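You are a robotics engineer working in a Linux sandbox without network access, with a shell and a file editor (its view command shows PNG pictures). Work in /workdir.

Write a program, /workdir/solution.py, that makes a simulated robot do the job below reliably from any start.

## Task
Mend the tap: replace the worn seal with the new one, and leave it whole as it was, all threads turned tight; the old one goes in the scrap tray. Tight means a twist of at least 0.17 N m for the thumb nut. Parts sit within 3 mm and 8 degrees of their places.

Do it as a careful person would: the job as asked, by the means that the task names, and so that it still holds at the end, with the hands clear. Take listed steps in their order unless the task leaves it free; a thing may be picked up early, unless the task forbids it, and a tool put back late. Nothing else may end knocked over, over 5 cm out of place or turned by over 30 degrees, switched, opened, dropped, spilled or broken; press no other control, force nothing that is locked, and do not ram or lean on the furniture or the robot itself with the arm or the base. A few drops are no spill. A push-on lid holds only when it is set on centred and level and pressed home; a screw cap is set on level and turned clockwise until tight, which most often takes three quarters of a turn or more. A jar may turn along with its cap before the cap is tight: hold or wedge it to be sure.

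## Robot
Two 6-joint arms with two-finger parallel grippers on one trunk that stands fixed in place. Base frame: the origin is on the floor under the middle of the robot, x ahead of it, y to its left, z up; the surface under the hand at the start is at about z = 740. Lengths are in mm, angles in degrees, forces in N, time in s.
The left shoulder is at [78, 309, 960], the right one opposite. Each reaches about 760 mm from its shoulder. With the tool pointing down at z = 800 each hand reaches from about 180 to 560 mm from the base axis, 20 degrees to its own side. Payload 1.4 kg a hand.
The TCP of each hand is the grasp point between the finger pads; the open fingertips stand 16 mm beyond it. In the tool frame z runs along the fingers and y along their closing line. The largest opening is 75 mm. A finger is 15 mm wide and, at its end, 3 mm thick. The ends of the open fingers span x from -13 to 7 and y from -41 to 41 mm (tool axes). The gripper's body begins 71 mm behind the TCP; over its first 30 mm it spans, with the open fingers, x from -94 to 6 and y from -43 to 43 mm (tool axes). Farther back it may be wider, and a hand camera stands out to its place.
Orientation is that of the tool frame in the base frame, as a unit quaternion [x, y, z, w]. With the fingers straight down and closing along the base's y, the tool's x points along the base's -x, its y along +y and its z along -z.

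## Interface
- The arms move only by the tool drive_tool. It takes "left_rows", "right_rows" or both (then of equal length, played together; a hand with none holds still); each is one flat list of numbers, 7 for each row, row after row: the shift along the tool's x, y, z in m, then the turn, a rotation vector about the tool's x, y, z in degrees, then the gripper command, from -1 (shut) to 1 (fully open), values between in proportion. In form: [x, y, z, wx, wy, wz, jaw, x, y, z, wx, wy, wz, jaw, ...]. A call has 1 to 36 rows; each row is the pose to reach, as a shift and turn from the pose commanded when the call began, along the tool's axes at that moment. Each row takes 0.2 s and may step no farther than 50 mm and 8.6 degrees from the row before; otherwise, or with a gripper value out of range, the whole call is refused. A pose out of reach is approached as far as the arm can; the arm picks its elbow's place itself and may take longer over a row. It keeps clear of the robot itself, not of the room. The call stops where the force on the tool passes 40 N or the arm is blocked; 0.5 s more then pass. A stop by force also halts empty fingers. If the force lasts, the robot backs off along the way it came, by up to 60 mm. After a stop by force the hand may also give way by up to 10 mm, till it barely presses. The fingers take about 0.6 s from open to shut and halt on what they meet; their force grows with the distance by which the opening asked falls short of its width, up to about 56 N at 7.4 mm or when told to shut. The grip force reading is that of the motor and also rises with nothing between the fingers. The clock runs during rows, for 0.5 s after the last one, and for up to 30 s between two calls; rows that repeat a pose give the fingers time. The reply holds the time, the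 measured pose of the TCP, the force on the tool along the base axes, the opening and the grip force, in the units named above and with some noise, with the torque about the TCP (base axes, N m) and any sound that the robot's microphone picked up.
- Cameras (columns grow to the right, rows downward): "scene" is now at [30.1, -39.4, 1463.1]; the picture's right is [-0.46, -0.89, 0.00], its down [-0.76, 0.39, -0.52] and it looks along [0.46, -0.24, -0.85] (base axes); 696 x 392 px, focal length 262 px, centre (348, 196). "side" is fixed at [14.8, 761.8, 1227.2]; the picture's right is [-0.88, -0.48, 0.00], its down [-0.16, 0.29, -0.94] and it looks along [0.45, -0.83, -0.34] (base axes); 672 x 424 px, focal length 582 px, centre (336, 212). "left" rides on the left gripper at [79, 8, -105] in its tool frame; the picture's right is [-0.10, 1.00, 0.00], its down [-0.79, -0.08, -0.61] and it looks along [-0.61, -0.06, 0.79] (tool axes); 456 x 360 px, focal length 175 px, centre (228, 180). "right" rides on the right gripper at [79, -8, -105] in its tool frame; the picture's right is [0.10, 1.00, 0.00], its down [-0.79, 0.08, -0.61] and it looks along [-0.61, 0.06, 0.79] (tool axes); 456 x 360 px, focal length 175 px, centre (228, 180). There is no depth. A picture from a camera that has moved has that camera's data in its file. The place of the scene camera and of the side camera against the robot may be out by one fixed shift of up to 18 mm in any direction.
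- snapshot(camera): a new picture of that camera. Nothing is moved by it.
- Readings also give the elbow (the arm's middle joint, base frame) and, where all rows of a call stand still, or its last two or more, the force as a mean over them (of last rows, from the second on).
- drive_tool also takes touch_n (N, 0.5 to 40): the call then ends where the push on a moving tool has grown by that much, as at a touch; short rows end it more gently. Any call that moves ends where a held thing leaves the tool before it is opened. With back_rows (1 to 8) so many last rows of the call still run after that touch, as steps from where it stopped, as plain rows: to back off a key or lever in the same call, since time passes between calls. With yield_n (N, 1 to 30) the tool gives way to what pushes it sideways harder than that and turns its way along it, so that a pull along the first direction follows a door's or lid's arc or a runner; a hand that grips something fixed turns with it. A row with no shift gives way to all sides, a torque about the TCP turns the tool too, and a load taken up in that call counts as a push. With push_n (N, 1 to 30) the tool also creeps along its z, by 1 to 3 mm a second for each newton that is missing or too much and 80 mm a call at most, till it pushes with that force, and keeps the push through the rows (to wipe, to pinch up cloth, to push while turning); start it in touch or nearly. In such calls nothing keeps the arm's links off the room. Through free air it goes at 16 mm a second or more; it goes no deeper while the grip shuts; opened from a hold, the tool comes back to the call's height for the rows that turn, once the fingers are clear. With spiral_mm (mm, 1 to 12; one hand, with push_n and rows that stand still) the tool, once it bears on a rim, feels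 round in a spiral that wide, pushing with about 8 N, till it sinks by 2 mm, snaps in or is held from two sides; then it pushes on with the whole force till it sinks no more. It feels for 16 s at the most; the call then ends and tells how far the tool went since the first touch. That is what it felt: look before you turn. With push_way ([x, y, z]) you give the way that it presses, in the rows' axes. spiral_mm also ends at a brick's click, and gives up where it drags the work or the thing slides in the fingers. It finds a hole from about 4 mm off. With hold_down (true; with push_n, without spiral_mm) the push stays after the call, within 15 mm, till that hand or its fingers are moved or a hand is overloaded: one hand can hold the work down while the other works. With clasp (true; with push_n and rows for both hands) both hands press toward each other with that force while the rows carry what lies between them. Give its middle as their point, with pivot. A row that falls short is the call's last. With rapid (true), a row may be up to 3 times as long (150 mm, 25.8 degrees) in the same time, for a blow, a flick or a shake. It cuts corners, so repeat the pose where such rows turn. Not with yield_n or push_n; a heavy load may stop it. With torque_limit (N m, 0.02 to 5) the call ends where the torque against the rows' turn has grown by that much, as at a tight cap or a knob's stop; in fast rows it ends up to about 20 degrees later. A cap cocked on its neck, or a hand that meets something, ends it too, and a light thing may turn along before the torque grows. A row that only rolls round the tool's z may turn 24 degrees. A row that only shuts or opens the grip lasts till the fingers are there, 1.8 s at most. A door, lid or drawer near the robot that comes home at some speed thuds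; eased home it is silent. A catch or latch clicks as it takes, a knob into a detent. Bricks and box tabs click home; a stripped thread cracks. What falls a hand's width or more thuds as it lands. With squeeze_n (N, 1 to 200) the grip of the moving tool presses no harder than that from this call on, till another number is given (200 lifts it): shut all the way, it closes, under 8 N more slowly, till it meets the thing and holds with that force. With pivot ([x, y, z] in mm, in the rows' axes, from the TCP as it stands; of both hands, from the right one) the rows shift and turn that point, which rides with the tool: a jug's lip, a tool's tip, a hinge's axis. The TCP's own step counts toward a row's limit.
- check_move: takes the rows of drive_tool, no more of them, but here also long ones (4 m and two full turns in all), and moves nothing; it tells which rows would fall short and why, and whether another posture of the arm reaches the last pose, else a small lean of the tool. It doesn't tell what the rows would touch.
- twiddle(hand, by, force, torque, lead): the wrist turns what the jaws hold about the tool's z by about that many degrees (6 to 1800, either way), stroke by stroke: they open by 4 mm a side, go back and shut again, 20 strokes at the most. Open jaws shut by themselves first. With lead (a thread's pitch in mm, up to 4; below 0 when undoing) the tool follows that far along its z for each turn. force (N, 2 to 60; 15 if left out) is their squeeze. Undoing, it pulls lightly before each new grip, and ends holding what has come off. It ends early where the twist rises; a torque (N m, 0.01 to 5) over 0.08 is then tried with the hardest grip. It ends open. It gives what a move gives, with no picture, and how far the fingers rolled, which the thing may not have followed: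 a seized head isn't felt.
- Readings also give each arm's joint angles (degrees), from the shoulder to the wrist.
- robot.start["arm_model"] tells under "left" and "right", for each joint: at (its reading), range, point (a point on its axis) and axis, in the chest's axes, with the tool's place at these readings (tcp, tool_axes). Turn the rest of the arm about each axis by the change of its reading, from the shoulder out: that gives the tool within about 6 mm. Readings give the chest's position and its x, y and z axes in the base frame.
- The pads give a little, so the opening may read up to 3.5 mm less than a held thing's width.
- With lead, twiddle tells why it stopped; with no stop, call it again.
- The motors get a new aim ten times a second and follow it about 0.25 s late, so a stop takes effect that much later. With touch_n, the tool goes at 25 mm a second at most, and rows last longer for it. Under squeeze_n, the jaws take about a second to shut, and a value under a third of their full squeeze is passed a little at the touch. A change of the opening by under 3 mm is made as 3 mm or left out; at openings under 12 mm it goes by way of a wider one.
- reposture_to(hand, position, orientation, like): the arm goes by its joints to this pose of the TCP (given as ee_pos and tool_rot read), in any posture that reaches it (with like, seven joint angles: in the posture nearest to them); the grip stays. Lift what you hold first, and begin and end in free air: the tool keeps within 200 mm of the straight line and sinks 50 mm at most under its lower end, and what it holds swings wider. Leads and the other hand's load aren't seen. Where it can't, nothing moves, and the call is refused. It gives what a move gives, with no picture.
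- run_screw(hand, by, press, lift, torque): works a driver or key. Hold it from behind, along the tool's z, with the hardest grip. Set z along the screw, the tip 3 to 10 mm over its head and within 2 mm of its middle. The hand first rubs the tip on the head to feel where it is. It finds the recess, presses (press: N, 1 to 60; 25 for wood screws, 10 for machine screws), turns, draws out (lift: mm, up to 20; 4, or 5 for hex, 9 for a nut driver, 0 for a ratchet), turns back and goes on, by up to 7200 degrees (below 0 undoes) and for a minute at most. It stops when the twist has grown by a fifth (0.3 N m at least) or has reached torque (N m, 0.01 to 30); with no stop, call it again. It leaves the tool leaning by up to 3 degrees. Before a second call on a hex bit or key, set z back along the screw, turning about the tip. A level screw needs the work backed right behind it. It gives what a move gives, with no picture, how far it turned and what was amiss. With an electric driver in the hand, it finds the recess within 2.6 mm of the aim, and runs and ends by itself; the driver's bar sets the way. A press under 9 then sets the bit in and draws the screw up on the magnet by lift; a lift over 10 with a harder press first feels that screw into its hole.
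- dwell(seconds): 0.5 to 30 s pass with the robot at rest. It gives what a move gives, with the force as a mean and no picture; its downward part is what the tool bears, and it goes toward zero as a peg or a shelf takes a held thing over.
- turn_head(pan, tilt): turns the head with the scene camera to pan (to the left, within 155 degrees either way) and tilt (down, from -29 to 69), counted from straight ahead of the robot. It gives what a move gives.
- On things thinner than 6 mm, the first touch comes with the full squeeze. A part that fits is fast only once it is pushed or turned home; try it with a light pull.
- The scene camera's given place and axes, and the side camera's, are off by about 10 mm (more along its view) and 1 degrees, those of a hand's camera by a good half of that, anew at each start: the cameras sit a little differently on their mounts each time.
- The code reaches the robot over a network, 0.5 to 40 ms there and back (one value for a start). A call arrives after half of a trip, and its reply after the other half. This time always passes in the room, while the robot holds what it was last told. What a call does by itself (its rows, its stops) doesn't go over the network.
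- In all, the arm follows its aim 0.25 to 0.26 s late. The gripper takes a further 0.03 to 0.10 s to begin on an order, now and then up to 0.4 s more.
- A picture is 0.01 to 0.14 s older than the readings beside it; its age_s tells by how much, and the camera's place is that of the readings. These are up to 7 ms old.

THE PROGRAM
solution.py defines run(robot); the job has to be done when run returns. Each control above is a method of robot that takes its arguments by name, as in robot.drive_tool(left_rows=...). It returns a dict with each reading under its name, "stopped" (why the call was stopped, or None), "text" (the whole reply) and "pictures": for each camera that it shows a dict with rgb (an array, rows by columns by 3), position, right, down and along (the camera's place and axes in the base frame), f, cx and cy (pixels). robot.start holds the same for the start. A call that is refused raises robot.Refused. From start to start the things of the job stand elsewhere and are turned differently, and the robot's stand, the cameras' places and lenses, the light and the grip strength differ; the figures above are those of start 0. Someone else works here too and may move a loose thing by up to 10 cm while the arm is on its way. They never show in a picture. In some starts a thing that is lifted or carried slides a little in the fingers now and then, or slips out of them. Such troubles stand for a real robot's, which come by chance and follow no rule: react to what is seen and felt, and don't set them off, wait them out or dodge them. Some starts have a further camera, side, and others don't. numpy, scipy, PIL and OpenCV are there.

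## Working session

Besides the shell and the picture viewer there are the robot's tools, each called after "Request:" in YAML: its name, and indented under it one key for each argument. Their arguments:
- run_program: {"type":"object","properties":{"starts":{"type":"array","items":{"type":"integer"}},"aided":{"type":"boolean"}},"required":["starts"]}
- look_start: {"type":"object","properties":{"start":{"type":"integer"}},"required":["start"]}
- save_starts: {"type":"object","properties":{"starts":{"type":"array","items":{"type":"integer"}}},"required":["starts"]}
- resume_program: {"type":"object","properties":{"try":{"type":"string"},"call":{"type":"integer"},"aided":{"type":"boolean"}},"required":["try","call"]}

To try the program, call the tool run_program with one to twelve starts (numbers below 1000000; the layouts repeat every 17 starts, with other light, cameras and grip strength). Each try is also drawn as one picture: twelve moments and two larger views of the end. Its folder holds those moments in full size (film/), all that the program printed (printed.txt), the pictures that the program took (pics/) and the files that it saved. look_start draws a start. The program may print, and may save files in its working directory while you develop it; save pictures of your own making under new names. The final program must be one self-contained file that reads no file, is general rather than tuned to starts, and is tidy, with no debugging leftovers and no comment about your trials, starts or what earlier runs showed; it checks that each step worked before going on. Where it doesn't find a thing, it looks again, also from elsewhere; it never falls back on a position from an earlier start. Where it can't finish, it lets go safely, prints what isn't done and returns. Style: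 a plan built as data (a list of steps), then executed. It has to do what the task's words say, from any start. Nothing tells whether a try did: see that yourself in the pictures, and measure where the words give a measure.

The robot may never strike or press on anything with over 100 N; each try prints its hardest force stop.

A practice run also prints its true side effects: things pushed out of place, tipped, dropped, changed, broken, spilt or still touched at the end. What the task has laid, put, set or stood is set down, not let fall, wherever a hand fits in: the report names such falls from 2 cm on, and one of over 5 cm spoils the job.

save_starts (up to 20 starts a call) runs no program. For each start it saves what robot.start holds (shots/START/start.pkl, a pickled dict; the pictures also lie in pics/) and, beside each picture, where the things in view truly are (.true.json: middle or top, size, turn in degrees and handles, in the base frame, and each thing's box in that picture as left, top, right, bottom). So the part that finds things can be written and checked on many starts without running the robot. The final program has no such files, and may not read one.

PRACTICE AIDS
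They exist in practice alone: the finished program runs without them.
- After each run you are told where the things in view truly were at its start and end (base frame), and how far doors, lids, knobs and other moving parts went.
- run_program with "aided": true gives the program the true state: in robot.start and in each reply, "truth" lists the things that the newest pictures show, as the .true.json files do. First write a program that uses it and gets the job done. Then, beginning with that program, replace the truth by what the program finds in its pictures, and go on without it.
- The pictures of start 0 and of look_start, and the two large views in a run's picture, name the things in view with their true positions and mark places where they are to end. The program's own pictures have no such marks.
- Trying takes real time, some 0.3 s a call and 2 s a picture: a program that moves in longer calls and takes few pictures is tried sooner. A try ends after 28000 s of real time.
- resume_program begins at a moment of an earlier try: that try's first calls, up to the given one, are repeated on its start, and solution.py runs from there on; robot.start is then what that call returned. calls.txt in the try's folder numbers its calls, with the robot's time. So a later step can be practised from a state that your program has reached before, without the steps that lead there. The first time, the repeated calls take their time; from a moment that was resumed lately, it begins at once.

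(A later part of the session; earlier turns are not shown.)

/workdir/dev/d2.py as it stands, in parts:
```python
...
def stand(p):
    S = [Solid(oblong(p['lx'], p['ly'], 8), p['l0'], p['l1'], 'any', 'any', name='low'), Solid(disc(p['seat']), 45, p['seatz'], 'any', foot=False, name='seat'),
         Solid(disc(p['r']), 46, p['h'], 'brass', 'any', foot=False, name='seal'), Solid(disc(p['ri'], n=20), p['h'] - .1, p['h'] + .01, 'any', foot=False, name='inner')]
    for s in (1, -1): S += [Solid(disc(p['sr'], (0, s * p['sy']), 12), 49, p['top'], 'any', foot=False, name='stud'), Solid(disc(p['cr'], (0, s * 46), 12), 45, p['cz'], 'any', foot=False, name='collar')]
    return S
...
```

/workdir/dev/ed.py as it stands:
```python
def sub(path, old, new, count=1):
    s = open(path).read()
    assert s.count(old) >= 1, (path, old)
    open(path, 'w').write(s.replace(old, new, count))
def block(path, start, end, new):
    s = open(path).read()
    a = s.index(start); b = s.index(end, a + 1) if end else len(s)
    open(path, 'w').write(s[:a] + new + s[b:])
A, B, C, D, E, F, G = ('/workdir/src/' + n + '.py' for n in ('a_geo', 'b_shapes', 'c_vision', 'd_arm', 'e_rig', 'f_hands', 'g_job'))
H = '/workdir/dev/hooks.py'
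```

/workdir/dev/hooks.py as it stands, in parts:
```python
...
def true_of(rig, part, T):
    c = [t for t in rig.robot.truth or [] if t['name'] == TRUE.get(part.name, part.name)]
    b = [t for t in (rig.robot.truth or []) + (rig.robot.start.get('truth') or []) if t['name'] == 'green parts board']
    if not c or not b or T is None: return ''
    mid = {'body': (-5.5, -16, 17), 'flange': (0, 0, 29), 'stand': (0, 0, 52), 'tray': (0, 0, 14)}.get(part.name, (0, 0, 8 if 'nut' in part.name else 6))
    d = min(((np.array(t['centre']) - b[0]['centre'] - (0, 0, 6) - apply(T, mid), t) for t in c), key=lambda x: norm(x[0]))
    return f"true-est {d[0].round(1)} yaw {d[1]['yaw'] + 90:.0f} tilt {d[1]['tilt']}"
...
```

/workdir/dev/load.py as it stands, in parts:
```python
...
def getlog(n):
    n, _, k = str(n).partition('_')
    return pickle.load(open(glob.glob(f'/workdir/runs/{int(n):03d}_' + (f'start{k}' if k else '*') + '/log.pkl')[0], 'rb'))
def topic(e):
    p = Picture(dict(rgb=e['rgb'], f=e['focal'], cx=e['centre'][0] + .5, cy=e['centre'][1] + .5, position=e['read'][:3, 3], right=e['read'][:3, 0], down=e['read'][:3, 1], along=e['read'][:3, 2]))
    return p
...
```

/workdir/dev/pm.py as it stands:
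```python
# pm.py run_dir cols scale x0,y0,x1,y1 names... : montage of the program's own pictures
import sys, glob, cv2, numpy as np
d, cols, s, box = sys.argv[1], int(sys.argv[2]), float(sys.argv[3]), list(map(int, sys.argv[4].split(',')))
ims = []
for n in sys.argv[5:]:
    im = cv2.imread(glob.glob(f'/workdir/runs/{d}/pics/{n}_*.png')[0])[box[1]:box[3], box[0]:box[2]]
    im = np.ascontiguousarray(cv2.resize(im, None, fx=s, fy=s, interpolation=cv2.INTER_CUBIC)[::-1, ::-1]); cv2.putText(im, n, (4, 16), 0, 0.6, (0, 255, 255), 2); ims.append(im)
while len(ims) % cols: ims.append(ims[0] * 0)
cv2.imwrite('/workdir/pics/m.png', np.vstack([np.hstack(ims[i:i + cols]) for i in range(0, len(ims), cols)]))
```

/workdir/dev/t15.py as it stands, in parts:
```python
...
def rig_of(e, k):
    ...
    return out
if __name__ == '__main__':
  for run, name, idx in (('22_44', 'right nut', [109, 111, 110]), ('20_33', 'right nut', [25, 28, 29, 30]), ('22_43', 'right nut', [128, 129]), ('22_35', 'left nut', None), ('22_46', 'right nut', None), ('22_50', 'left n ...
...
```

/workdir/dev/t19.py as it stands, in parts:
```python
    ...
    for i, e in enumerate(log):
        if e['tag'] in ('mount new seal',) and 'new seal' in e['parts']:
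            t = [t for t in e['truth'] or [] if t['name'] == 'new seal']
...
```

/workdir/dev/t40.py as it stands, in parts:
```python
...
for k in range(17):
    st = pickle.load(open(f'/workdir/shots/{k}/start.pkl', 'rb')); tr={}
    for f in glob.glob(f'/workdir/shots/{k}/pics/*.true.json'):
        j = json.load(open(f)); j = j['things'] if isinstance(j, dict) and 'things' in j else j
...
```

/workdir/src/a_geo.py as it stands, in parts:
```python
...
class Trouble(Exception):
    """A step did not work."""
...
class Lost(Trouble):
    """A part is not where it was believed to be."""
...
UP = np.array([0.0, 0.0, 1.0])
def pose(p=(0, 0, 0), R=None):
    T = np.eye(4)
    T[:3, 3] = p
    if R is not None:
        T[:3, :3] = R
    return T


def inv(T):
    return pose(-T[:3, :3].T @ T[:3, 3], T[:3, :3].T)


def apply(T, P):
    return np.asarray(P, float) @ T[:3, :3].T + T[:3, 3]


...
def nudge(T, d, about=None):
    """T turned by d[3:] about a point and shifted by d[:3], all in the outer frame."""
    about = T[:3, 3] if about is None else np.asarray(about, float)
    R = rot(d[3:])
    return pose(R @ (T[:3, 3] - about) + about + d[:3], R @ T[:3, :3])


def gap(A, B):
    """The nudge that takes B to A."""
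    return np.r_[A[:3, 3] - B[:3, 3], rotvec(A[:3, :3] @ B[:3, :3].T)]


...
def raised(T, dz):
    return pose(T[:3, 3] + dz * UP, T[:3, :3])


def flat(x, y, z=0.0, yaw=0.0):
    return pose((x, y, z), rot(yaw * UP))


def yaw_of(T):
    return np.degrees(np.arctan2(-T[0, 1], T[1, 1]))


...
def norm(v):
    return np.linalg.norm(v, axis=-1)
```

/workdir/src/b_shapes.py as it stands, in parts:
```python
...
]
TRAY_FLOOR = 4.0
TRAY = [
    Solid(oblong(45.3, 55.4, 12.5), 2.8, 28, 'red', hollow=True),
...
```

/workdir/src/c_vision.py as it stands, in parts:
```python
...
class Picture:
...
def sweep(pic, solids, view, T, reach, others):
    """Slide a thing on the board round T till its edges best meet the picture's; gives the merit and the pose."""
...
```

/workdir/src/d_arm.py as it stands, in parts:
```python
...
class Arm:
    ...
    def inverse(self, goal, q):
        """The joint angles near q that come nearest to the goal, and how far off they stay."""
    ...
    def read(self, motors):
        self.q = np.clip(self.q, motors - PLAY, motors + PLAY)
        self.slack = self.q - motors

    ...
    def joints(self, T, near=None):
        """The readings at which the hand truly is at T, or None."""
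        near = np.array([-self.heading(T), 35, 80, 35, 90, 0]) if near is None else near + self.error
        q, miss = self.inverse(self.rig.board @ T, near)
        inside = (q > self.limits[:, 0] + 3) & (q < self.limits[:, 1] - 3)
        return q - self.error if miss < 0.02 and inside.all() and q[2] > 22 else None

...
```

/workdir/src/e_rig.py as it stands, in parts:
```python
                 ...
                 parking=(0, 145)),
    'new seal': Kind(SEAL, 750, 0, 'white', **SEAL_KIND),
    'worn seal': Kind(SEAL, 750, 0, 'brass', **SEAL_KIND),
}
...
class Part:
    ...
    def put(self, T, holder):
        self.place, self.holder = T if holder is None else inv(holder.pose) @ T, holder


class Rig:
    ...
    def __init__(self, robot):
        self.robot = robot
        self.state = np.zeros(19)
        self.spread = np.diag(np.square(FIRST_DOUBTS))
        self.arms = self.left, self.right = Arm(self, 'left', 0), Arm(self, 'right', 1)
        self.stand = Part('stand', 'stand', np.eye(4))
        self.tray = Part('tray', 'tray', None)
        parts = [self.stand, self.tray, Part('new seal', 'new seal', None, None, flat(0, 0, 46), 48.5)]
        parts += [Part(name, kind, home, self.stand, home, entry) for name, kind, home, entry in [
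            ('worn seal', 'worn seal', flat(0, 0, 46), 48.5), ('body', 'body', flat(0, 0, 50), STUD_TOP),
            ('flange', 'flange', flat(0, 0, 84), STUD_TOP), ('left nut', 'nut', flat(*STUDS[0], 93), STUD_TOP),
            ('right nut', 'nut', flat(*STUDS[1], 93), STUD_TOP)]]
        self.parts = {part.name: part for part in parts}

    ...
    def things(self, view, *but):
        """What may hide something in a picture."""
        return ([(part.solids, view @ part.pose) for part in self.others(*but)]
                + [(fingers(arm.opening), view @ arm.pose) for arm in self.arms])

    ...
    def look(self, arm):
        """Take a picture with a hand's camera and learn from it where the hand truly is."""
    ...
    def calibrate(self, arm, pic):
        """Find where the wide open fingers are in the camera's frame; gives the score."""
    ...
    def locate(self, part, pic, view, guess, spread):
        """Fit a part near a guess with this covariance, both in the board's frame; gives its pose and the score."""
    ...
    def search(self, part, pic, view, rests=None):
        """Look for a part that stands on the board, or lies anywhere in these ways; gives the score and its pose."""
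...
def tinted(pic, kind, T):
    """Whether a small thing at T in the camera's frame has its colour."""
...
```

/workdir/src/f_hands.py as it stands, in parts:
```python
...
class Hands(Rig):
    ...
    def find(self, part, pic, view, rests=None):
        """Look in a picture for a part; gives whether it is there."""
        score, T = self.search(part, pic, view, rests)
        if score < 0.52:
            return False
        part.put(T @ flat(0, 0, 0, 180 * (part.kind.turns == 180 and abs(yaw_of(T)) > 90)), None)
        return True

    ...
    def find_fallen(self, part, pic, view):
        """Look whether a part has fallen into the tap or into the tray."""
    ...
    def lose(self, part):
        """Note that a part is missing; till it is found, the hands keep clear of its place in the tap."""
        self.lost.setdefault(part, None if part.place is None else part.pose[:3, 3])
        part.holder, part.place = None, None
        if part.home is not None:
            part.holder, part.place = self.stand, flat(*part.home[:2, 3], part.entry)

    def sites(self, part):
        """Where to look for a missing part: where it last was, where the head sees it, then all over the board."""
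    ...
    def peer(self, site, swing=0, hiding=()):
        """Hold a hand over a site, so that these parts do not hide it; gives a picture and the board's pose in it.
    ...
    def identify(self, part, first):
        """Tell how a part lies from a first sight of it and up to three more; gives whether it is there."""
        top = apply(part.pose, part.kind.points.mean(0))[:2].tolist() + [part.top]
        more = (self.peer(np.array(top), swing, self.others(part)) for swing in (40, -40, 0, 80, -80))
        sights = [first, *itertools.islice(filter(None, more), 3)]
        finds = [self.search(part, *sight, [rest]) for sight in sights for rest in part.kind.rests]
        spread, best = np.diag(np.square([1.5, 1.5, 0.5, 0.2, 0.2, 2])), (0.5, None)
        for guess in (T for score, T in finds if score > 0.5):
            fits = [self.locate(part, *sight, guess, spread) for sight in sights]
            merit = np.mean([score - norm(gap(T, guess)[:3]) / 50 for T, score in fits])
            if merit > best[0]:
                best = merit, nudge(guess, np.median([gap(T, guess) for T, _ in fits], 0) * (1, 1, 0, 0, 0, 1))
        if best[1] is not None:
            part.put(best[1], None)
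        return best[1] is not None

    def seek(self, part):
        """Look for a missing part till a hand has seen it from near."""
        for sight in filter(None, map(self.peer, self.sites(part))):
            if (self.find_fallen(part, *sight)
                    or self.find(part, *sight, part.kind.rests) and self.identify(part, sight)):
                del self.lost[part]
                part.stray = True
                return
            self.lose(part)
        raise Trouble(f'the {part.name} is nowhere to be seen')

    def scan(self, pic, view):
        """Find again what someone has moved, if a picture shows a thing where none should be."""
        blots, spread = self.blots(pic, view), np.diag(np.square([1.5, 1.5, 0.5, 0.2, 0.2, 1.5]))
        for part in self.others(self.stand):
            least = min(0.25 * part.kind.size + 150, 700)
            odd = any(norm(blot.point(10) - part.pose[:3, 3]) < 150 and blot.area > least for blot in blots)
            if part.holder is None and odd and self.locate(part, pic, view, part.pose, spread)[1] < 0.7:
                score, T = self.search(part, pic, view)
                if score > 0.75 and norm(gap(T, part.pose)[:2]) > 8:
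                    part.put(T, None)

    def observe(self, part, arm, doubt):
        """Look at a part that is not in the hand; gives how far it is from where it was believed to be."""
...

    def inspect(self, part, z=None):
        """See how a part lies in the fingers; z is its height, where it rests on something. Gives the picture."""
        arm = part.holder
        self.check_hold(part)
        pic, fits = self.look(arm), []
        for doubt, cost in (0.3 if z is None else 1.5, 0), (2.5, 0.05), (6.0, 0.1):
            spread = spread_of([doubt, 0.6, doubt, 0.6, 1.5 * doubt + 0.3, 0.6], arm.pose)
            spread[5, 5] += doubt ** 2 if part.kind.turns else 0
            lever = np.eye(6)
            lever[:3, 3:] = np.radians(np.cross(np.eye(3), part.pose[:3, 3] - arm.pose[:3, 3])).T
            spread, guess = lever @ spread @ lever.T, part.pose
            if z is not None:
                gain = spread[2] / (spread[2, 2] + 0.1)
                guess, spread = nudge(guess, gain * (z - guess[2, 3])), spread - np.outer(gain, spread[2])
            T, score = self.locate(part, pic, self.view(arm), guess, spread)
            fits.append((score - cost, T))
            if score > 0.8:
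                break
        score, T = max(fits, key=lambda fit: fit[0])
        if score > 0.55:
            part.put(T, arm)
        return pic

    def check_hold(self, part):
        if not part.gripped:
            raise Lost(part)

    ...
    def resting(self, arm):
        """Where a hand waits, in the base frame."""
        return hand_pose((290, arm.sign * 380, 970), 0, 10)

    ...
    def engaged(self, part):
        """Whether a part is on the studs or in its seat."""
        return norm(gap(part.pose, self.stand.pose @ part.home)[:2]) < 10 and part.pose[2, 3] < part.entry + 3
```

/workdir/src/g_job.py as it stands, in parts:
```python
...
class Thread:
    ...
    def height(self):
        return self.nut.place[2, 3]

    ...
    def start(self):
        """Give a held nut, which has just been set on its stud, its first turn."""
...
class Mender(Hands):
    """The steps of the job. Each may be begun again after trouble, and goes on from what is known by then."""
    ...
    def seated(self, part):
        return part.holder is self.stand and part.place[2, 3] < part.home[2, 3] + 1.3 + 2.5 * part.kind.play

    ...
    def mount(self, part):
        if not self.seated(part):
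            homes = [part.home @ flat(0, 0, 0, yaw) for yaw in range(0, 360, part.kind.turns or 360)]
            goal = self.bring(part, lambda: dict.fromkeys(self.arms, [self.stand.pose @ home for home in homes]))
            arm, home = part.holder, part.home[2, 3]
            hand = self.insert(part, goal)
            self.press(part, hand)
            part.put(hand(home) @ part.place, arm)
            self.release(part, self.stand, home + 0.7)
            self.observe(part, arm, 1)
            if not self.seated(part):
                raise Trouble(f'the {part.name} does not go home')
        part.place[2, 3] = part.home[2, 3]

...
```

```bash
cd /workdir/dev && cat > t42.py <<'EOF'
# vision replay of an unaided run from its saved pictures
from load import *
import json
def data(d, n):
    f = glob.glob(f'/workdir/runs/{d}/pics/{n:03d}_*.png')[0]; j = json.load(open(f[:-4] + '.json')); j['rgb'] = np.array(Image.open(f).convert('RGB')); return j, f[:-4].split('_')[-1]
class R:
    def __init__(s, start): s.start = start
    def snapshot(s, camera): return {'pictures': {camera: s.next}}
def setup(d, side, cal):
    k = d.split('start')[1]; m = Mender(R(pickle.load(open(f'/workdir/shots/{k}/start.pkl', 'rb'))))
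    tr = {t['name']: t for f in glob.glob(f'/workdir/shots/{k}/pics/*.true.json') for t in (lambda j: j['things'] if isinstance(j, dict) else j)(json.load(open(f)))}
    c = np.array(tr['green parts board']['centre']); m.state[12:16] = c[0], c[1], 752, 0; m.tray.place = flat(0, -265)
    m.parts['new seal'].put(flat(*(np.array(tr['new seal']['centre']) - c)[:2]), None)
    for a in m.arms: a.q = a.joints(inv(m.board) @ m.resting(a))
    arm = getattr(m, side)
    def at(n, opening=None):
        m.robot.next = data(d, n)[0]; q0 = arm.q.copy()
        arm.read(arm.inverse(Picture(m.robot.next).read @ arm.mount_read, arm.q)[0]); arm.travel += np.abs(arm.q - q0)
        if opening: arm.opening = opening
    for n in cal:
        at(n); m.calibrate(arm, Picture(m.robot.next)); at(n + 1); m.look(arm)
    return m, arm, at
def loud(m):
    f = m.locate
    def g(part, pic, view, guess, spread):
        T, s = f(part, pic, view, guess, spread); print('     ', part.name, T[:3, 3].round(1), 'moved', gap(T, guess).round(1), 'score', round(s, 2), 'pic', round(pic.score, 2)); g.last = pic, view, T; return T, s
    m.locate = g
if __name__ == '__main__':
    m, arm, at = setup('026_start126', 'left', [17, 21]); loud(m)
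    for n in 26, 29, 33: at(n, 34); m.look(arm)
    P = m.parts
    for name, T in ('left nut', flat(-89, 178)), ('right nut', flat(-90, -178)), ('flange', flat(73, -148)), ('body', flat(0, 165, 0, 0)), ('worn seal', flat(0, -265, 4)): P[name].put(T, None)
    s = P['new seal']
    for n in 341, 343, 346: print(n); at(n, 52); m.observe(s, arm, 4)
    at(355, 35.5); m.look(arm); s.put(s.pose, arm); s.place[1, 3] -= apply(s.place, s.kind.point)[1]; print(355); m.inspect(s, 0)
    for n in 358, 361, 365, 369, 379, 381, 383: print(n); at(n); m.inspect(s); print('  ->', s.pose[:3, 3], 'in hand', s.place[:3, 3], 'hand', arm.pose[:3, 3], m.state[16:])
    s.put(flat(0, 0, 46.7), m.stand); at(387, 52); print(387); m.observe(s, arm, 1); print(s.pose[:3, 3], m.seated(s))
    pic, view, T = m.locate.last
    for d in 2, 4, 6, 9: m.locate(s, pic, view, flat(0, 0, 47), np.diag(np.square([d, d, 1.5, 1, 1, 0.01])))
    m.locate(s, pic, view, flat(6, -6, 49), np.diag(np.square([2, 2, 1, 2, 2, 0.01])))
    print(sweep(pic, s.solids, view, flat(0, 0, 46), 1, m.things(view, s))[0], [(a, b[:3, 3]) for a, b in [sweep(pic, s.solids, view, flat(0, 0, 48), 20, m.things(view, s))]])
EOF
python3 t42.py; cd ..; python3 dev/pm.py 026_start126 3 3 165,115,315,235 383 387 402
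```

```text
341
      new seal [ 19.5 214.3   0.1] moved [ 0.5  0.3  0.1 -0.  -0.   0. ] score 0.95 pic 0.89
      body [  0.4 166.   -0. ] moved [ 0.4  1.  -0.   0.   0.   0. ] score 0.21 pic 0.89
      body [ 14.5 150.4   0.3] moved [ 0.8 -0.6  0.3 -0.   0.  -0. ] score 0.85 pic 0.89
      body [ 14.5 150.4   0.2] moved [ 0.5  0.1  0.2 -0.   0.   0.1] score 0.69 pic 0.89
      body [ 14.9 150.3   0.1] moved [-2.3 -1.5  0.1 -0.  -0.  -1.6] score 0.42 pic 0.89
      body [ 14.6 150.3   0.1] moved [ -3.2   2.7   0.1  -0.1  -0.  -10. ] score 0.84 pic 0.89
      new seal [ 19.5 214.2   0.1] moved [ 0.5  0.2  0.1 -0.  -0.   0. ] score 0.93 pic 0.89
343
      new seal [ 19.6 214.1   0.1] moved [ 0.1 -0.1  0.   0.  -0.  -0. ] score 0.84 pic 0.88
      body [ 14.1 150.4   0.3] moved [-0.4  0.   0.3 -0.  -0.   0. ] score 0.91 pic 0.88
      left nut [-89.8 176.8   0.2] moved [-0.8 -1.2  0.2  0.  -0.   0. ] score 0.81 pic 0.88
      new seal [ 19.7 214.1   0.1] moved [ 0.1 -0.1  0.   0.  -0.  -0. ] score 0.84 pic 0.88
346
      new seal [ 19.6 214.2   0.2] moved [-0.1  0.1  0.1 -0.  -0.   0. ] score 0.85 pic 0.86
      body [ 14.3 150.4   0.2] moved [-0.2  0.   0.2 -0.  -0.   0.2] score 0.88 pic 0.86
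      left nut [-89.7 176.7   0.2] moved [-0.7 -1.3  0.2  0.  -0.   0. ] score 0.8 pic 0.86
      new seal [ 19.6 214.2   0.2] moved [-0.1  0.1  0.1 -0.  -0.   0. ] score 0.84 pic 0.86
355
      new seal [ 19.9 214.1  -0. ] moved [ 0.1 -0.  -0.  -0.  -0.4  0. ] score 0.8 pic 0.84
      new seal [ 19.9 214.1  -0. ] moved [ 0.1 -0.  -0.  -0.  -0.5  0. ] score 0.8 pic 0.84
      new seal [ 19.9 214.1  -0. ] moved [ 0.1 -0.  -0.  -0.  -0.5  0. ] score 0.8 pic 0.84
358
      new seal [ 18.5 214.4  22.2] moved [-0.   0.  -0.   0.  -0.1 -0. ] score 0.76 pic 0.88
      new seal [ 17.7 214.5  22.7] moved [-0.8  0.1  0.5  0.   0.1 -0. ] score 0.76 pic 0.88
      new seal [ 16.7 214.8  23.4] moved [-1.8  0.4  1.2  0.2  0.6  0. ] score 0.67 pic 0.88
  -> [ 18.46 214.36  22.22] in hand [ 5.   -0.01 16.21] hand [ 16.38 214.86  39.04] [ 0.97 -2.48  0.  ]
361
      new seal [ 2.3 -1.4 61. ] moved [-0.2 -0.1 -0.  -0.3 -0.1 -0. ] score 0.62 pic 0.87
      new seal [ 2.2 -1.1 61.3] moved [-0.2  0.2  0.2 -1.  -0.4 -0. ] score 0.69 pic 0.87
      new seal [ 2.  -0.5 61.7] moved [-0.4  0.8  0.6 -0.8 -0.3 -0. ] score 0.69 pic 0.87
  -> [ 2.21 -1.06 61.27] in hand [ 5.17 -0.16 15.88] hand [ 1.73  0.69 77.87] [ 0.66 -2.35  0.02]
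365
      new seal [ 2.1 -4.3 52.1] moved [ 0. -0.  0. -0. -0.  0.] score 0.69 pic 0.83
      new seal [ 2.1 -4.4 52.1] moved [ 0.1 -0.1 -0.  -0.  -0.1  0. ] score 0.69 pic 0.83
      new seal [ 2.2 -4.5 52. ] moved [ 0.1 -0.2 -0.1 -0.1 -0.1  0. ] score 0.69 pic 0.83
  -> [ 2.11 -4.33 52.09] in hand [ 5.15 -0.12 15.87] hand [ 1.7  -2.43 68.66] [ 0.38 -2.26  0.  ]
369
      new seal [ 1.4 -3.3 48.3] moved [-0. -0.  0. -0. -0. -0.] score 0.53 pic 0.83
      new seal [ 1.3 -3.1 48.4] moved [-0.1  0.2  0.2  0.   0.  -0. ] score 0.53 pic 0.83
      new seal [ 0.1  0.1 44.7] moved [-1.3  3.4 -3.5 -8.  -2.9  0.1] score 0.73 pic 0.83
  -> [ 0.08  0.13 44.75] in hand [ 9.92 -0.19 17.58] hand [ 1.07 -1.48 64.84] [ 0.19 -2.18 -0.  ]
379
      new seal [ 3.4 -4.  45.8] moved [-0.1  0.  -0.   0.   0.   0. ] score 0.34 pic 0.92
      new seal [ 3.8 -4.  44.8] moved [ 0.4 -0.  -1.1 -1.9 -0.7 -0. ] score 0.5 pic 0.92
      new seal [ 5.  -7.3 43.4] moved [ 1.5 -3.3 -2.5 -6.8 -2.6 -0. ] score 0.66 pic 0.92
  -> [ 4.96 -7.27 43.37] in hand [ 7.08  0.04 20.9 ] hand [ 5.32 -8.54 65.4 ] [ 0.02 -2.11  0.01]
381
      new seal [ 5.  -7.4 42.7] moved [ 0.1  0.1 -0.   0.  -0.  -0. ] score 0.59 pic 0.86
      new seal [ 5.1 -7.7 42.6] moved [ 0.2 -0.3 -0.1 -0.8 -0.3 -0. ] score 0.68 pic 0.86
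      new seal [ 5.5 -9.2 48. ] moved [ 0.7 -1.8  5.3  5.8  2.1  0. ] score 0.71 pic 0.86
  -> [ 5.11 -7.7  42.58] in hand [ 6.77  0.16 21.09] hand [ 5.1  -8.55 64.71] [-0.19 -2.19  0.06]
383
      new seal [ 4.9 -7.6 42.8] moved [ 0.1  0.  -0.  -0.   0.  -0. ] score 0.7 pic 0.86
      new seal [ 4.9 -7.9 42.8] moved [ 0.1 -0.3 -0.  -0.4 -0.1 -0. ] score 0.69 pic 0.86
      new seal [ 5.2 -8.8 41.9] moved [ 0.4 -1.2 -0.9 -2.8 -1.  -0. ] score 0.68 pic 0.86
  -> [ 4.87 -7.65 42.8 ] in hand [ 6.77  0.22 21.09] hand [ 4.77 -8.47 64.94] [-0.4  -2.26  0.08]
387
      new seal [-0.1  0.  47. ] moved [ 0.  -0.   0.3  0.   0.   0. ] score 0.38 pic 0.89
[-0.08  0.05 46.7 ] True
      new seal [ 0.7 -1.3 47.6] moved [ 0.7 -1.3  0.6  0.1  0.1 -0. ] score 0.49 pic 0.89
      new seal [ 3.4 -0.7 47. ] moved [ 3.4 -0.7 -0.   0.  -0.   0. ] score 0.64 pic 0.89
      new seal [ 5.6 -9.5 47.8] moved [ 5.6 -9.5  0.8 -0.2  0.1  0. ] score 0.83 pic 0.89
      new seal [  5.9 -10.2  47.6] moved [  5.9 -10.2   0.6  -0.3  -0.   -0. ] score 0.71 pic 0.89
      new seal [ 5.2 -7.9 49.4] moved [-0.8 -1.9  0.4 -0.7  0.1 -0. ] score 0.8 pic 0.89
0.6105099 [(np.float32(0.93462294), array([ 5.11, -9.96, 48.  ]))]
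```

View /workdir/pics/m.png

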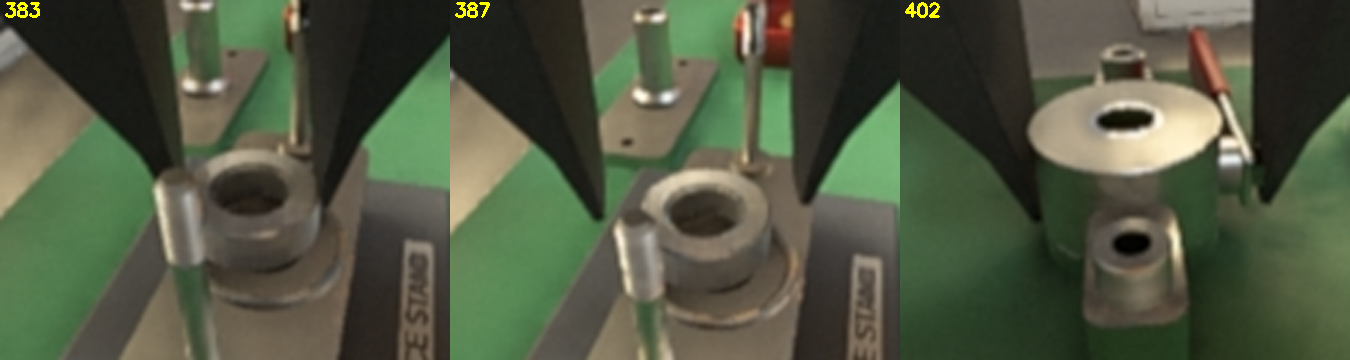

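```bash
cd /workdir/dev && cat > t43.py <<'EOF'
# the check after a part is mounted: near fit against a wide sweep, on the last picture of each mount step
from t15 import *
for d in sorted(glob.glob('/workdir/runs/02[45]_start*')):
    run = d.split('/')[-1].replace('start', '')[1:]; log = getlog(run); out = []
    for name in ('new seal', 'body', 'flange'):
        idx = [i for i, e in enumerate(log) if e['tag'] == 'mount ' + name]
        if not idx or idx[-1] == len(log) - 1: continue
        e = log[idx[-1]]; m = rig_of(e, int(run[3:])); p = m.parts[name]; pic, view = topic(e), e['view']
        p.put(m.stand.pose @ flat(0, 0, p.home[2, 3] + 0.7, yaw_of(inv(m.stand.pose) @ p.pose)), m.stand); dd = 0.3 + p.kind.play
        T, s = m.locate(p, pic, view, p.pose, np.diag(np.square([dd, dd, 1.5, 0.2, 0.2, dd if p.kind.turns else 0.01])))
        o = f'{name} {s:.2f} z{T[2, 3] - p.home[2, 3]:+.1f}'
        if name == 'new seal':
            merit, W = sweep(pic, p.solids, view, p.pose, 25, m.things(view, p)); T2, s2 = m.locate(p, pic, view, W, np.diag(np.square([2, 2, 1.5, 0.2, 0.2, 0.01])))
            o += f' | sweep {merit:.2f} at {gap(W, p.pose)[:2].round()} fit {s2:.2f} at {gap(T2, p.pose)[:3].round(1)} tint {tinted(pic, p.kind, view @ T)} |'
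        out.append(o)
    print(run, *out)
EOF
python3 t43.py; cat > t44.py <<'EOF'
# false matches of the white seal on the empty seat
from t15 import *
res = []
for d in sorted(glob.glob('/workdir/runs/025_start*')):
    run = d.split('/')[-1].replace('start', '')[1:]; log = getlog(run); out = []
    idx = [i for i, e in enumerate(log) if e['tag'] in ('scrap worn seal', 'mount new seal')]
    for i in idx:
        e = log[i]; W, N = e['parts']['worn seal'], e['parts']['new seal']
        if norm(W[:2, 3]) < 40 or norm(N[:2, 3]) < 40: continue
        m = rig_of(e, int(run[3:])); p = m.parts['new seal']; pic, view = topic(e), e['view']; o = []
        for z, reach in (46, 1), (48, 25), (18, 60):
            merit, W = sweep(pic, p.solids, view, m.stand.pose @ flat(0, 0, z), reach, m.things(view, p)); T2, s2 = m.locate(p, pic, view, W, np.diag(np.square([2, 2, 1.5, 0.2, 0.2, 0.01])))
            o.append(round(float(s2), 2) * (1 if tinted(pic, p.kind, view @ T2) else -1))
        res.append(o)
res = np.array(res); print(len(res)); print(np.sort(res, 0)[-12:].T)
EOF
python3 t44.py
```

```text
24_68
24_69 new seal 0.90 z+0.3 | sweep 0.97 at [ 0. -1.] fit 0.92 at [ 0.1 -0.6 -0.7] tint True | body 0.92 z+0.1 flange 0.91 z+0.6
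24_71 new seal 0.75 z+0.4 | sweep 0.89 at [0. 0.] fit 0.76 at [-0.3  0.6  0.1] tint True | body 0.93 z+0.3 flange 0.89 z+0.7
24_72 new seal 0.84 z+0.1 | sweep 0.85 at [-2.  2.] fit 0.84 at [-0.7  1.   0.4] tint True | body 0.93 z+0.2 flange 0.92 z+0.7
24_75 new seal 0.94 z+0.1 | sweep 0.86 at [-0.  2.] fit 0.94 at [-0.5  0.8  0.1] tint True | body 0.91 z+0.4 flange 0.91 z+0.6
24_76 new seal 0.62 z+1.0 | sweep 0.87 at [0. 0.] fit 0.74 at [0.3 0.2 0.7] tint True | body 0.82 z+0.9 flange 0.85 z+0.7
24_77 new seal 0.90 z+1.2 | sweep 0.89 at [ 1. -1.] fit 0.90 at [-0.2 -0.6  0.3] tint True | body 0.92 z+1.2 flange 0.91 z+0.6
24_78 new seal 0.80 z+0.4 | sweep 0.83 at [-1.  1.] fit 0.80 at [-0.3  0.8  0.3] tint True | body 0.87 z+0.5 flange 0.88 z+0.6
24_79 new seal 0.94 z-0.3 | sweep 0.95 at [-2.  2.] fit 0.92 at [-1.   0.9  0.1] tint True | body 0.87 z+0.1 flange 0.90 z+0.6
24_84 new seal 0.69 z+0.6 | sweep 0.85 at [-0.  2.] fit 0.67 at [-0.1  0.9  0.5] tint True | body 0.85 z+0.3 flange 0.90 z+1.1
24_85
24_94
25_102 new seal 0.86 z+0.1 | sweep 0.93 at [-1. -1.] fit 0.84 at [ 0.1 -0.6 -0.1] tint True | body 0.88 z+0.5 flange 0.90 z+0.5
25_103 new seal 0.66 z+0.3 | sweep 0.98 at [1. 1.] fit 0.74 at [ 0.7 -0.3 -0.1] tint True | body 0.93 z+0.3 flange 0.93 z+0.6
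25_104 new seal 0.95 z+0.1 | sweep 0.89 at [0. 0.] fit 0.95 at [-0.1  0.4 -0.3] tint True | body 0.89 z+0.4 flange 0.89 z+0.7
25_105 new seal 0.86 z-0.1 | sweep 0.88 at [-0.  1.] fit 0.84 at [-0.3  0.7 -0.1] tint True | body 0.86 z+0.3 flange 0.95 z+0.6
25_106 new seal 0.62 z+0.4 | sweep 0.84 at [ 1. -1.] fit 0.71 at [ 1.4 -1.2  0.3] tint True | body 0.86 z+0.1 flange 0.89 z+1.0
25_107 new seal 0.79 z+0.8 | sweep 0.97 at [ 1. -1.] fit 0.81 at [ 0.1 -0.9 -0.6] tint True | body 0.82 z+0.3 flange 0.89 z+0.9
25_108 new seal 0.56 z+0.8 | sweep 0.96 at [0. 0.] fit 0.67 at [ 0.7 -0.1 -0. ] tint True | body 0.90 z+0.2 flange 0.94 z+0.7
25_109 new seal 0.84 z+0.8 | sweep 0.97 at [1. 1.] fit 0.82 at [0.4 0.1 0.1] tint True | body 0.90 z+0.2 flange 0.91 z+0.8
25_110 new seal 0.66 z+0.3 | sweep 0.98 at [0. 0.] fit 0.76 at [ 0.6 -0.6 -0.6] tint True | body 0.91 z+0.3 flange 0.96 z+0.7
25_111 new seal 0.78 z+0.1 | sweep 0.79 at [-1.  1.] fit 0.78 at [-0.5  0.9  0.2] tint True | body 0.85 z+0.5 flange 0.86 z+1.5
25_112 new seal 0.74 z+0.6 | sweep 0.95 at [-1. -1.] fit 0.82 at [ 0.5 -0.8 -0.3] tint True | body 0.91 z+0.3 flange 0.88 z+0.8
25_113 new seal 0.84 z+0.2 | sweep 0.89 at [-0. -0.] fit 0.80 at [-0.6  0.4 -0.1] tint True | body 0.88 z+0.2 flange 0.92 z+0.6
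143
[[0.6  0.6  0.6  0.61 0.61 0.61 0.62 0.63 0.63 0.65 0.66 0.66]
 [0.7  0.7  0.72 0.72 0.72 0.72 0.73 0.73 0.75 0.76 0.78 0.81]
 [0.7  0.7  0.7  0.71 0.71 0.74 0.75 0.8  0.81 0.81 0.82 0.84]]
```

```bash
cd /workdir/dev && cat > e8.py <<'EOF'
from ed import *
sub(F, '''        finds = [self.search(part, *sight, [rest]) for sight in sights for rest in part.kind.rests]
        spread, best = np.diag(np.square([1.5, 1.5, 0.5, 0.2, 0.2, 2])), (0.5, None)
        for guess in (T for score, T in finds if score > 0.5):
''', '''        finds = [self.search(part, *sight, [rest]) for sight in sights for rest in part.kind.rests]
        return self.agree(part, sights, [T for score, T in finds if score > 0.5], 0.5)

    def find_on_stand(self, part):
        """Look from three sides whether a part that does not stand out from the stand lies on top of it."""
        sights = list(filter(None, (self.peer(self.stand.pose[:3, 3] + 50 * UP, swing) for swing in (0, 40, -40))))
        guesses = [sweep(pic, part.solids, view, raised(self.stand.pose, z), reach, self.things(view, part))[1]
                   for pic, view in sights for z, reach in LEDGES]
        return self.agree(part, sights, guesses, 0.66)

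    def agree(self, part, sights, guesses, least):
        """Put a part at the guess that suits all the sights best, if one has the least score; gives whether so."""
        spread, best = np.diag(np.square([1.5, 1.5, 0.5, 0.2, 0.2, 2])), (least, None)
        for guess in guesses:
''')
block(F, "    def seek(self, part):", "    def scan(self", '''    def seek(self, part):
        """Look for a missing part till a hand has seen it from near."""
        last = self.lost[part]
        if not (part.kind.tint == 'white' and last is not None and norm(last[:2]) < 110 and self.find_on_stand(part)):
            for sight in filter(None, map(self.peer, self.sites(part))):
                if (self.find_fallen(part, *sight)
                        or self.find(part, *sight, part.kind.rests) and self.identify(part, sight)):
                    break
                self.lose(part)
            else:
                raise Trouble(f'the {part.name} is nowhere to be seen')
        del self.lost[part]
        part.stray = True

''')
sub(F, '''    def inspect(self, part, z=None):
        """See how a part lies in the fingers; z is its height, where it rests on something. Gives the picture."""
        arm = part.holder
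        self.check_hold(part)
        pic, fits = self.look(arm), []
        for doubt, cost in (0.3 if z is None else 1.5, 0), (2.5, 0.05), (6.0, 0.1):
''', '''    def confirm(self, part, arm):
        """Check that a part is seen in its place in the tap, and better there than anywhere near; measure its height."""
        pic, view = self.look(arm), self.view(arm)
        doubt = 0.3 + part.kind.play
        T, score = self.locate(part, pic, view, part.pose, np.diag(np.square([doubt, doubt, 1.5, 0.2, 0.2, doubt])))
        rival = sweep(pic, part.solids, view, part.pose, 25, self.things(view, part))[1]
        if score < 0.5 or norm(gap(rival, part.pose)[:2]) > 5:
            raise Lost(part)
        part.put(nudge(part.pose, gap(T, part.pose) * (1, 1, 1, 0, 0, 1)), self.stand)

    def inspect(self, part, z=None):
        """See how a part lies in the fingers; z is its height, where it rests on something. Gives the picture.

        In the tap it is only sought near by, since the edges of its seat could be taken for its own.
        """
        arm = part.holder
        self.check_hold(part)
        pic, fits = self.look(arm), []
        for doubt, cost in [(0.3 if z is None else 1.5, 0), (2.5, 0.05), (6.0, 0.1)][:2 if self.engaged(part) else 3]:
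''')
sub(G, "            self.observe(part, arm, 1)\n", "            self.confirm(part, arm)\n")
sub(B, "TRAY_FLOOR = 4.0\n", "LEDGES = [(48.0, 25), (18.0, 60)]  # how high the stand's flat tops are, and how far they reach\nTRAY_FLOOR = 4.0\n")
EOF
python3 e8.py && awk 'length>120{print FILENAME": "FNR}' ../src/*.py; cat > t45.py <<'EOF'
# confirm() on the last picture of each mount step; agree() on views of the empty seat and of the seated seal
from t15 import *
for d in sorted(glob.glob('/workdir/runs/02[45]_start*')):
    run = d.split('/')[-1].replace('start', '')[1:]; log = getlog(run); out = []
    for name in ('new seal', 'body', 'flange'):
        idx = [i for i, e in enumerate(log) if e['tag'] == 'mount ' + name]
        if not idx or idx[-1] == len(log) - 1: continue
        e = log[idx[-1]]; m = rig_of(e, int(run[3:])); p = m.parts[name]; pic, view = topic(e), e['view']
        p.put(m.stand.pose @ flat(0, 0, p.home[2, 3] + 0.7, yaw_of(inv(m.stand.pose) @ p.pose)), m.stand); m.look = lambda a: pic
        off = norm(gap(sweep(pic, p.solids, view, p.pose, 25, m.things(view, p))[1], p.pose)[:2])
        try: m.confirm(p, getattr(m, e['side'])); out.append(f'{name} {m.seated(p)} {off:.1f}')
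        except Lost: out.append(f'{name} LOST {off:.1f}')
    print(run, *out)
EOF
python3 t45.py; cd ..; ls runs/026_start128/pics | grep png | tr '\n' ' ' | cut -c500-1500
```

```text
../src/f_hands.py: 178
24_68
24_69 new seal True 1.3 body True 0.6 flange True 1.5
24_71 new seal True 0.6 body True 1.4 flange True 1.7
24_72 new seal True 2.6 body True 0.8 flange True 0.6
24_75 new seal True 1.6 body True 1.3 flange True 0.3
24_76 new seal True 0.6 body True 0.4 flange True 1.3
24_77 new seal True 1.2 body True 0.3 flange True 0.9
24_78 new seal True 1.3 body True 0.0 flange True 0.4
24_79 new seal True 2.5 body True 1.4 flange True 0.7
24_84 new seal True 1.7 body True 1.4 flange True 1.6
24_85
24_94
25_102 new seal True 1.0 body True 0.5 flange True 0.4
25_103 new seal True 0.9 body True 2.0 flange True 0.8
25_104 new seal True 0.7 body True 1.3 flange True 0.2
25_105 new seal True 1.4 body True 0.9 flange True 1.6
25_106 new seal True 1.3 body True 0.2 flange True 1.5
25_107 new seal True 1.3 body True 1.4 flange True 1.0
25_108 new seal True 0.4 body True 1.4 flange True 0.6
25_109 new seal True 1.2 body True 1.9 flange True 0.6
25_110 new seal True 0.7 body True 1.3 flange True 1.6
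25_111 new seal True 1.4 body True 0.3 flange True 0.6
25_112 new seal True 0.9 body True 1.5 flange True 0.4
25_113 new seal True 0.3 body True 1.3 flange True 1.7
66_left.png 269_left.png 271_left.png 278_left.png 281_left.png 283_left.png 285_left.png 289_left.png 293_left.png 296_left.png 298_left.png 304_left.png 308_left.png 310_left.png 313_left.png 319_left.png 322_left.png 325_left.png 328_left.png 334_left.png 338_right.png 340_right.png 342_right.png 348_right.png 353_right.png 354_right.png 356_right.png 358_right.png 364_right.png 369_left.png 371_left.png 373_left.png 382_left.png 385_left.png 388_left.png 396_left.png 400_left.png 409_left.png 411_left.png 413_left.png 417_left.png 420_left.png 422_left.png 427_left.png 435_left.png 438_left.png 440_left.png 443_left.png 445_left.png 454_left.png 458_left.png 462_left.png 464_left.png 466_left.png 472_left.png 475_left.png 478_left.png 484_left.png 491_left.png 495_left.png 500_left.png 504_left.png 507_left.png 509_left.png 511_left.png 518_left.png 521_left.png 524_left.png 532_left.png 535_left.png 538_left.png 540_left.png 545_left.png 549_left.png 551_left.png 556_left.png 560_l
```

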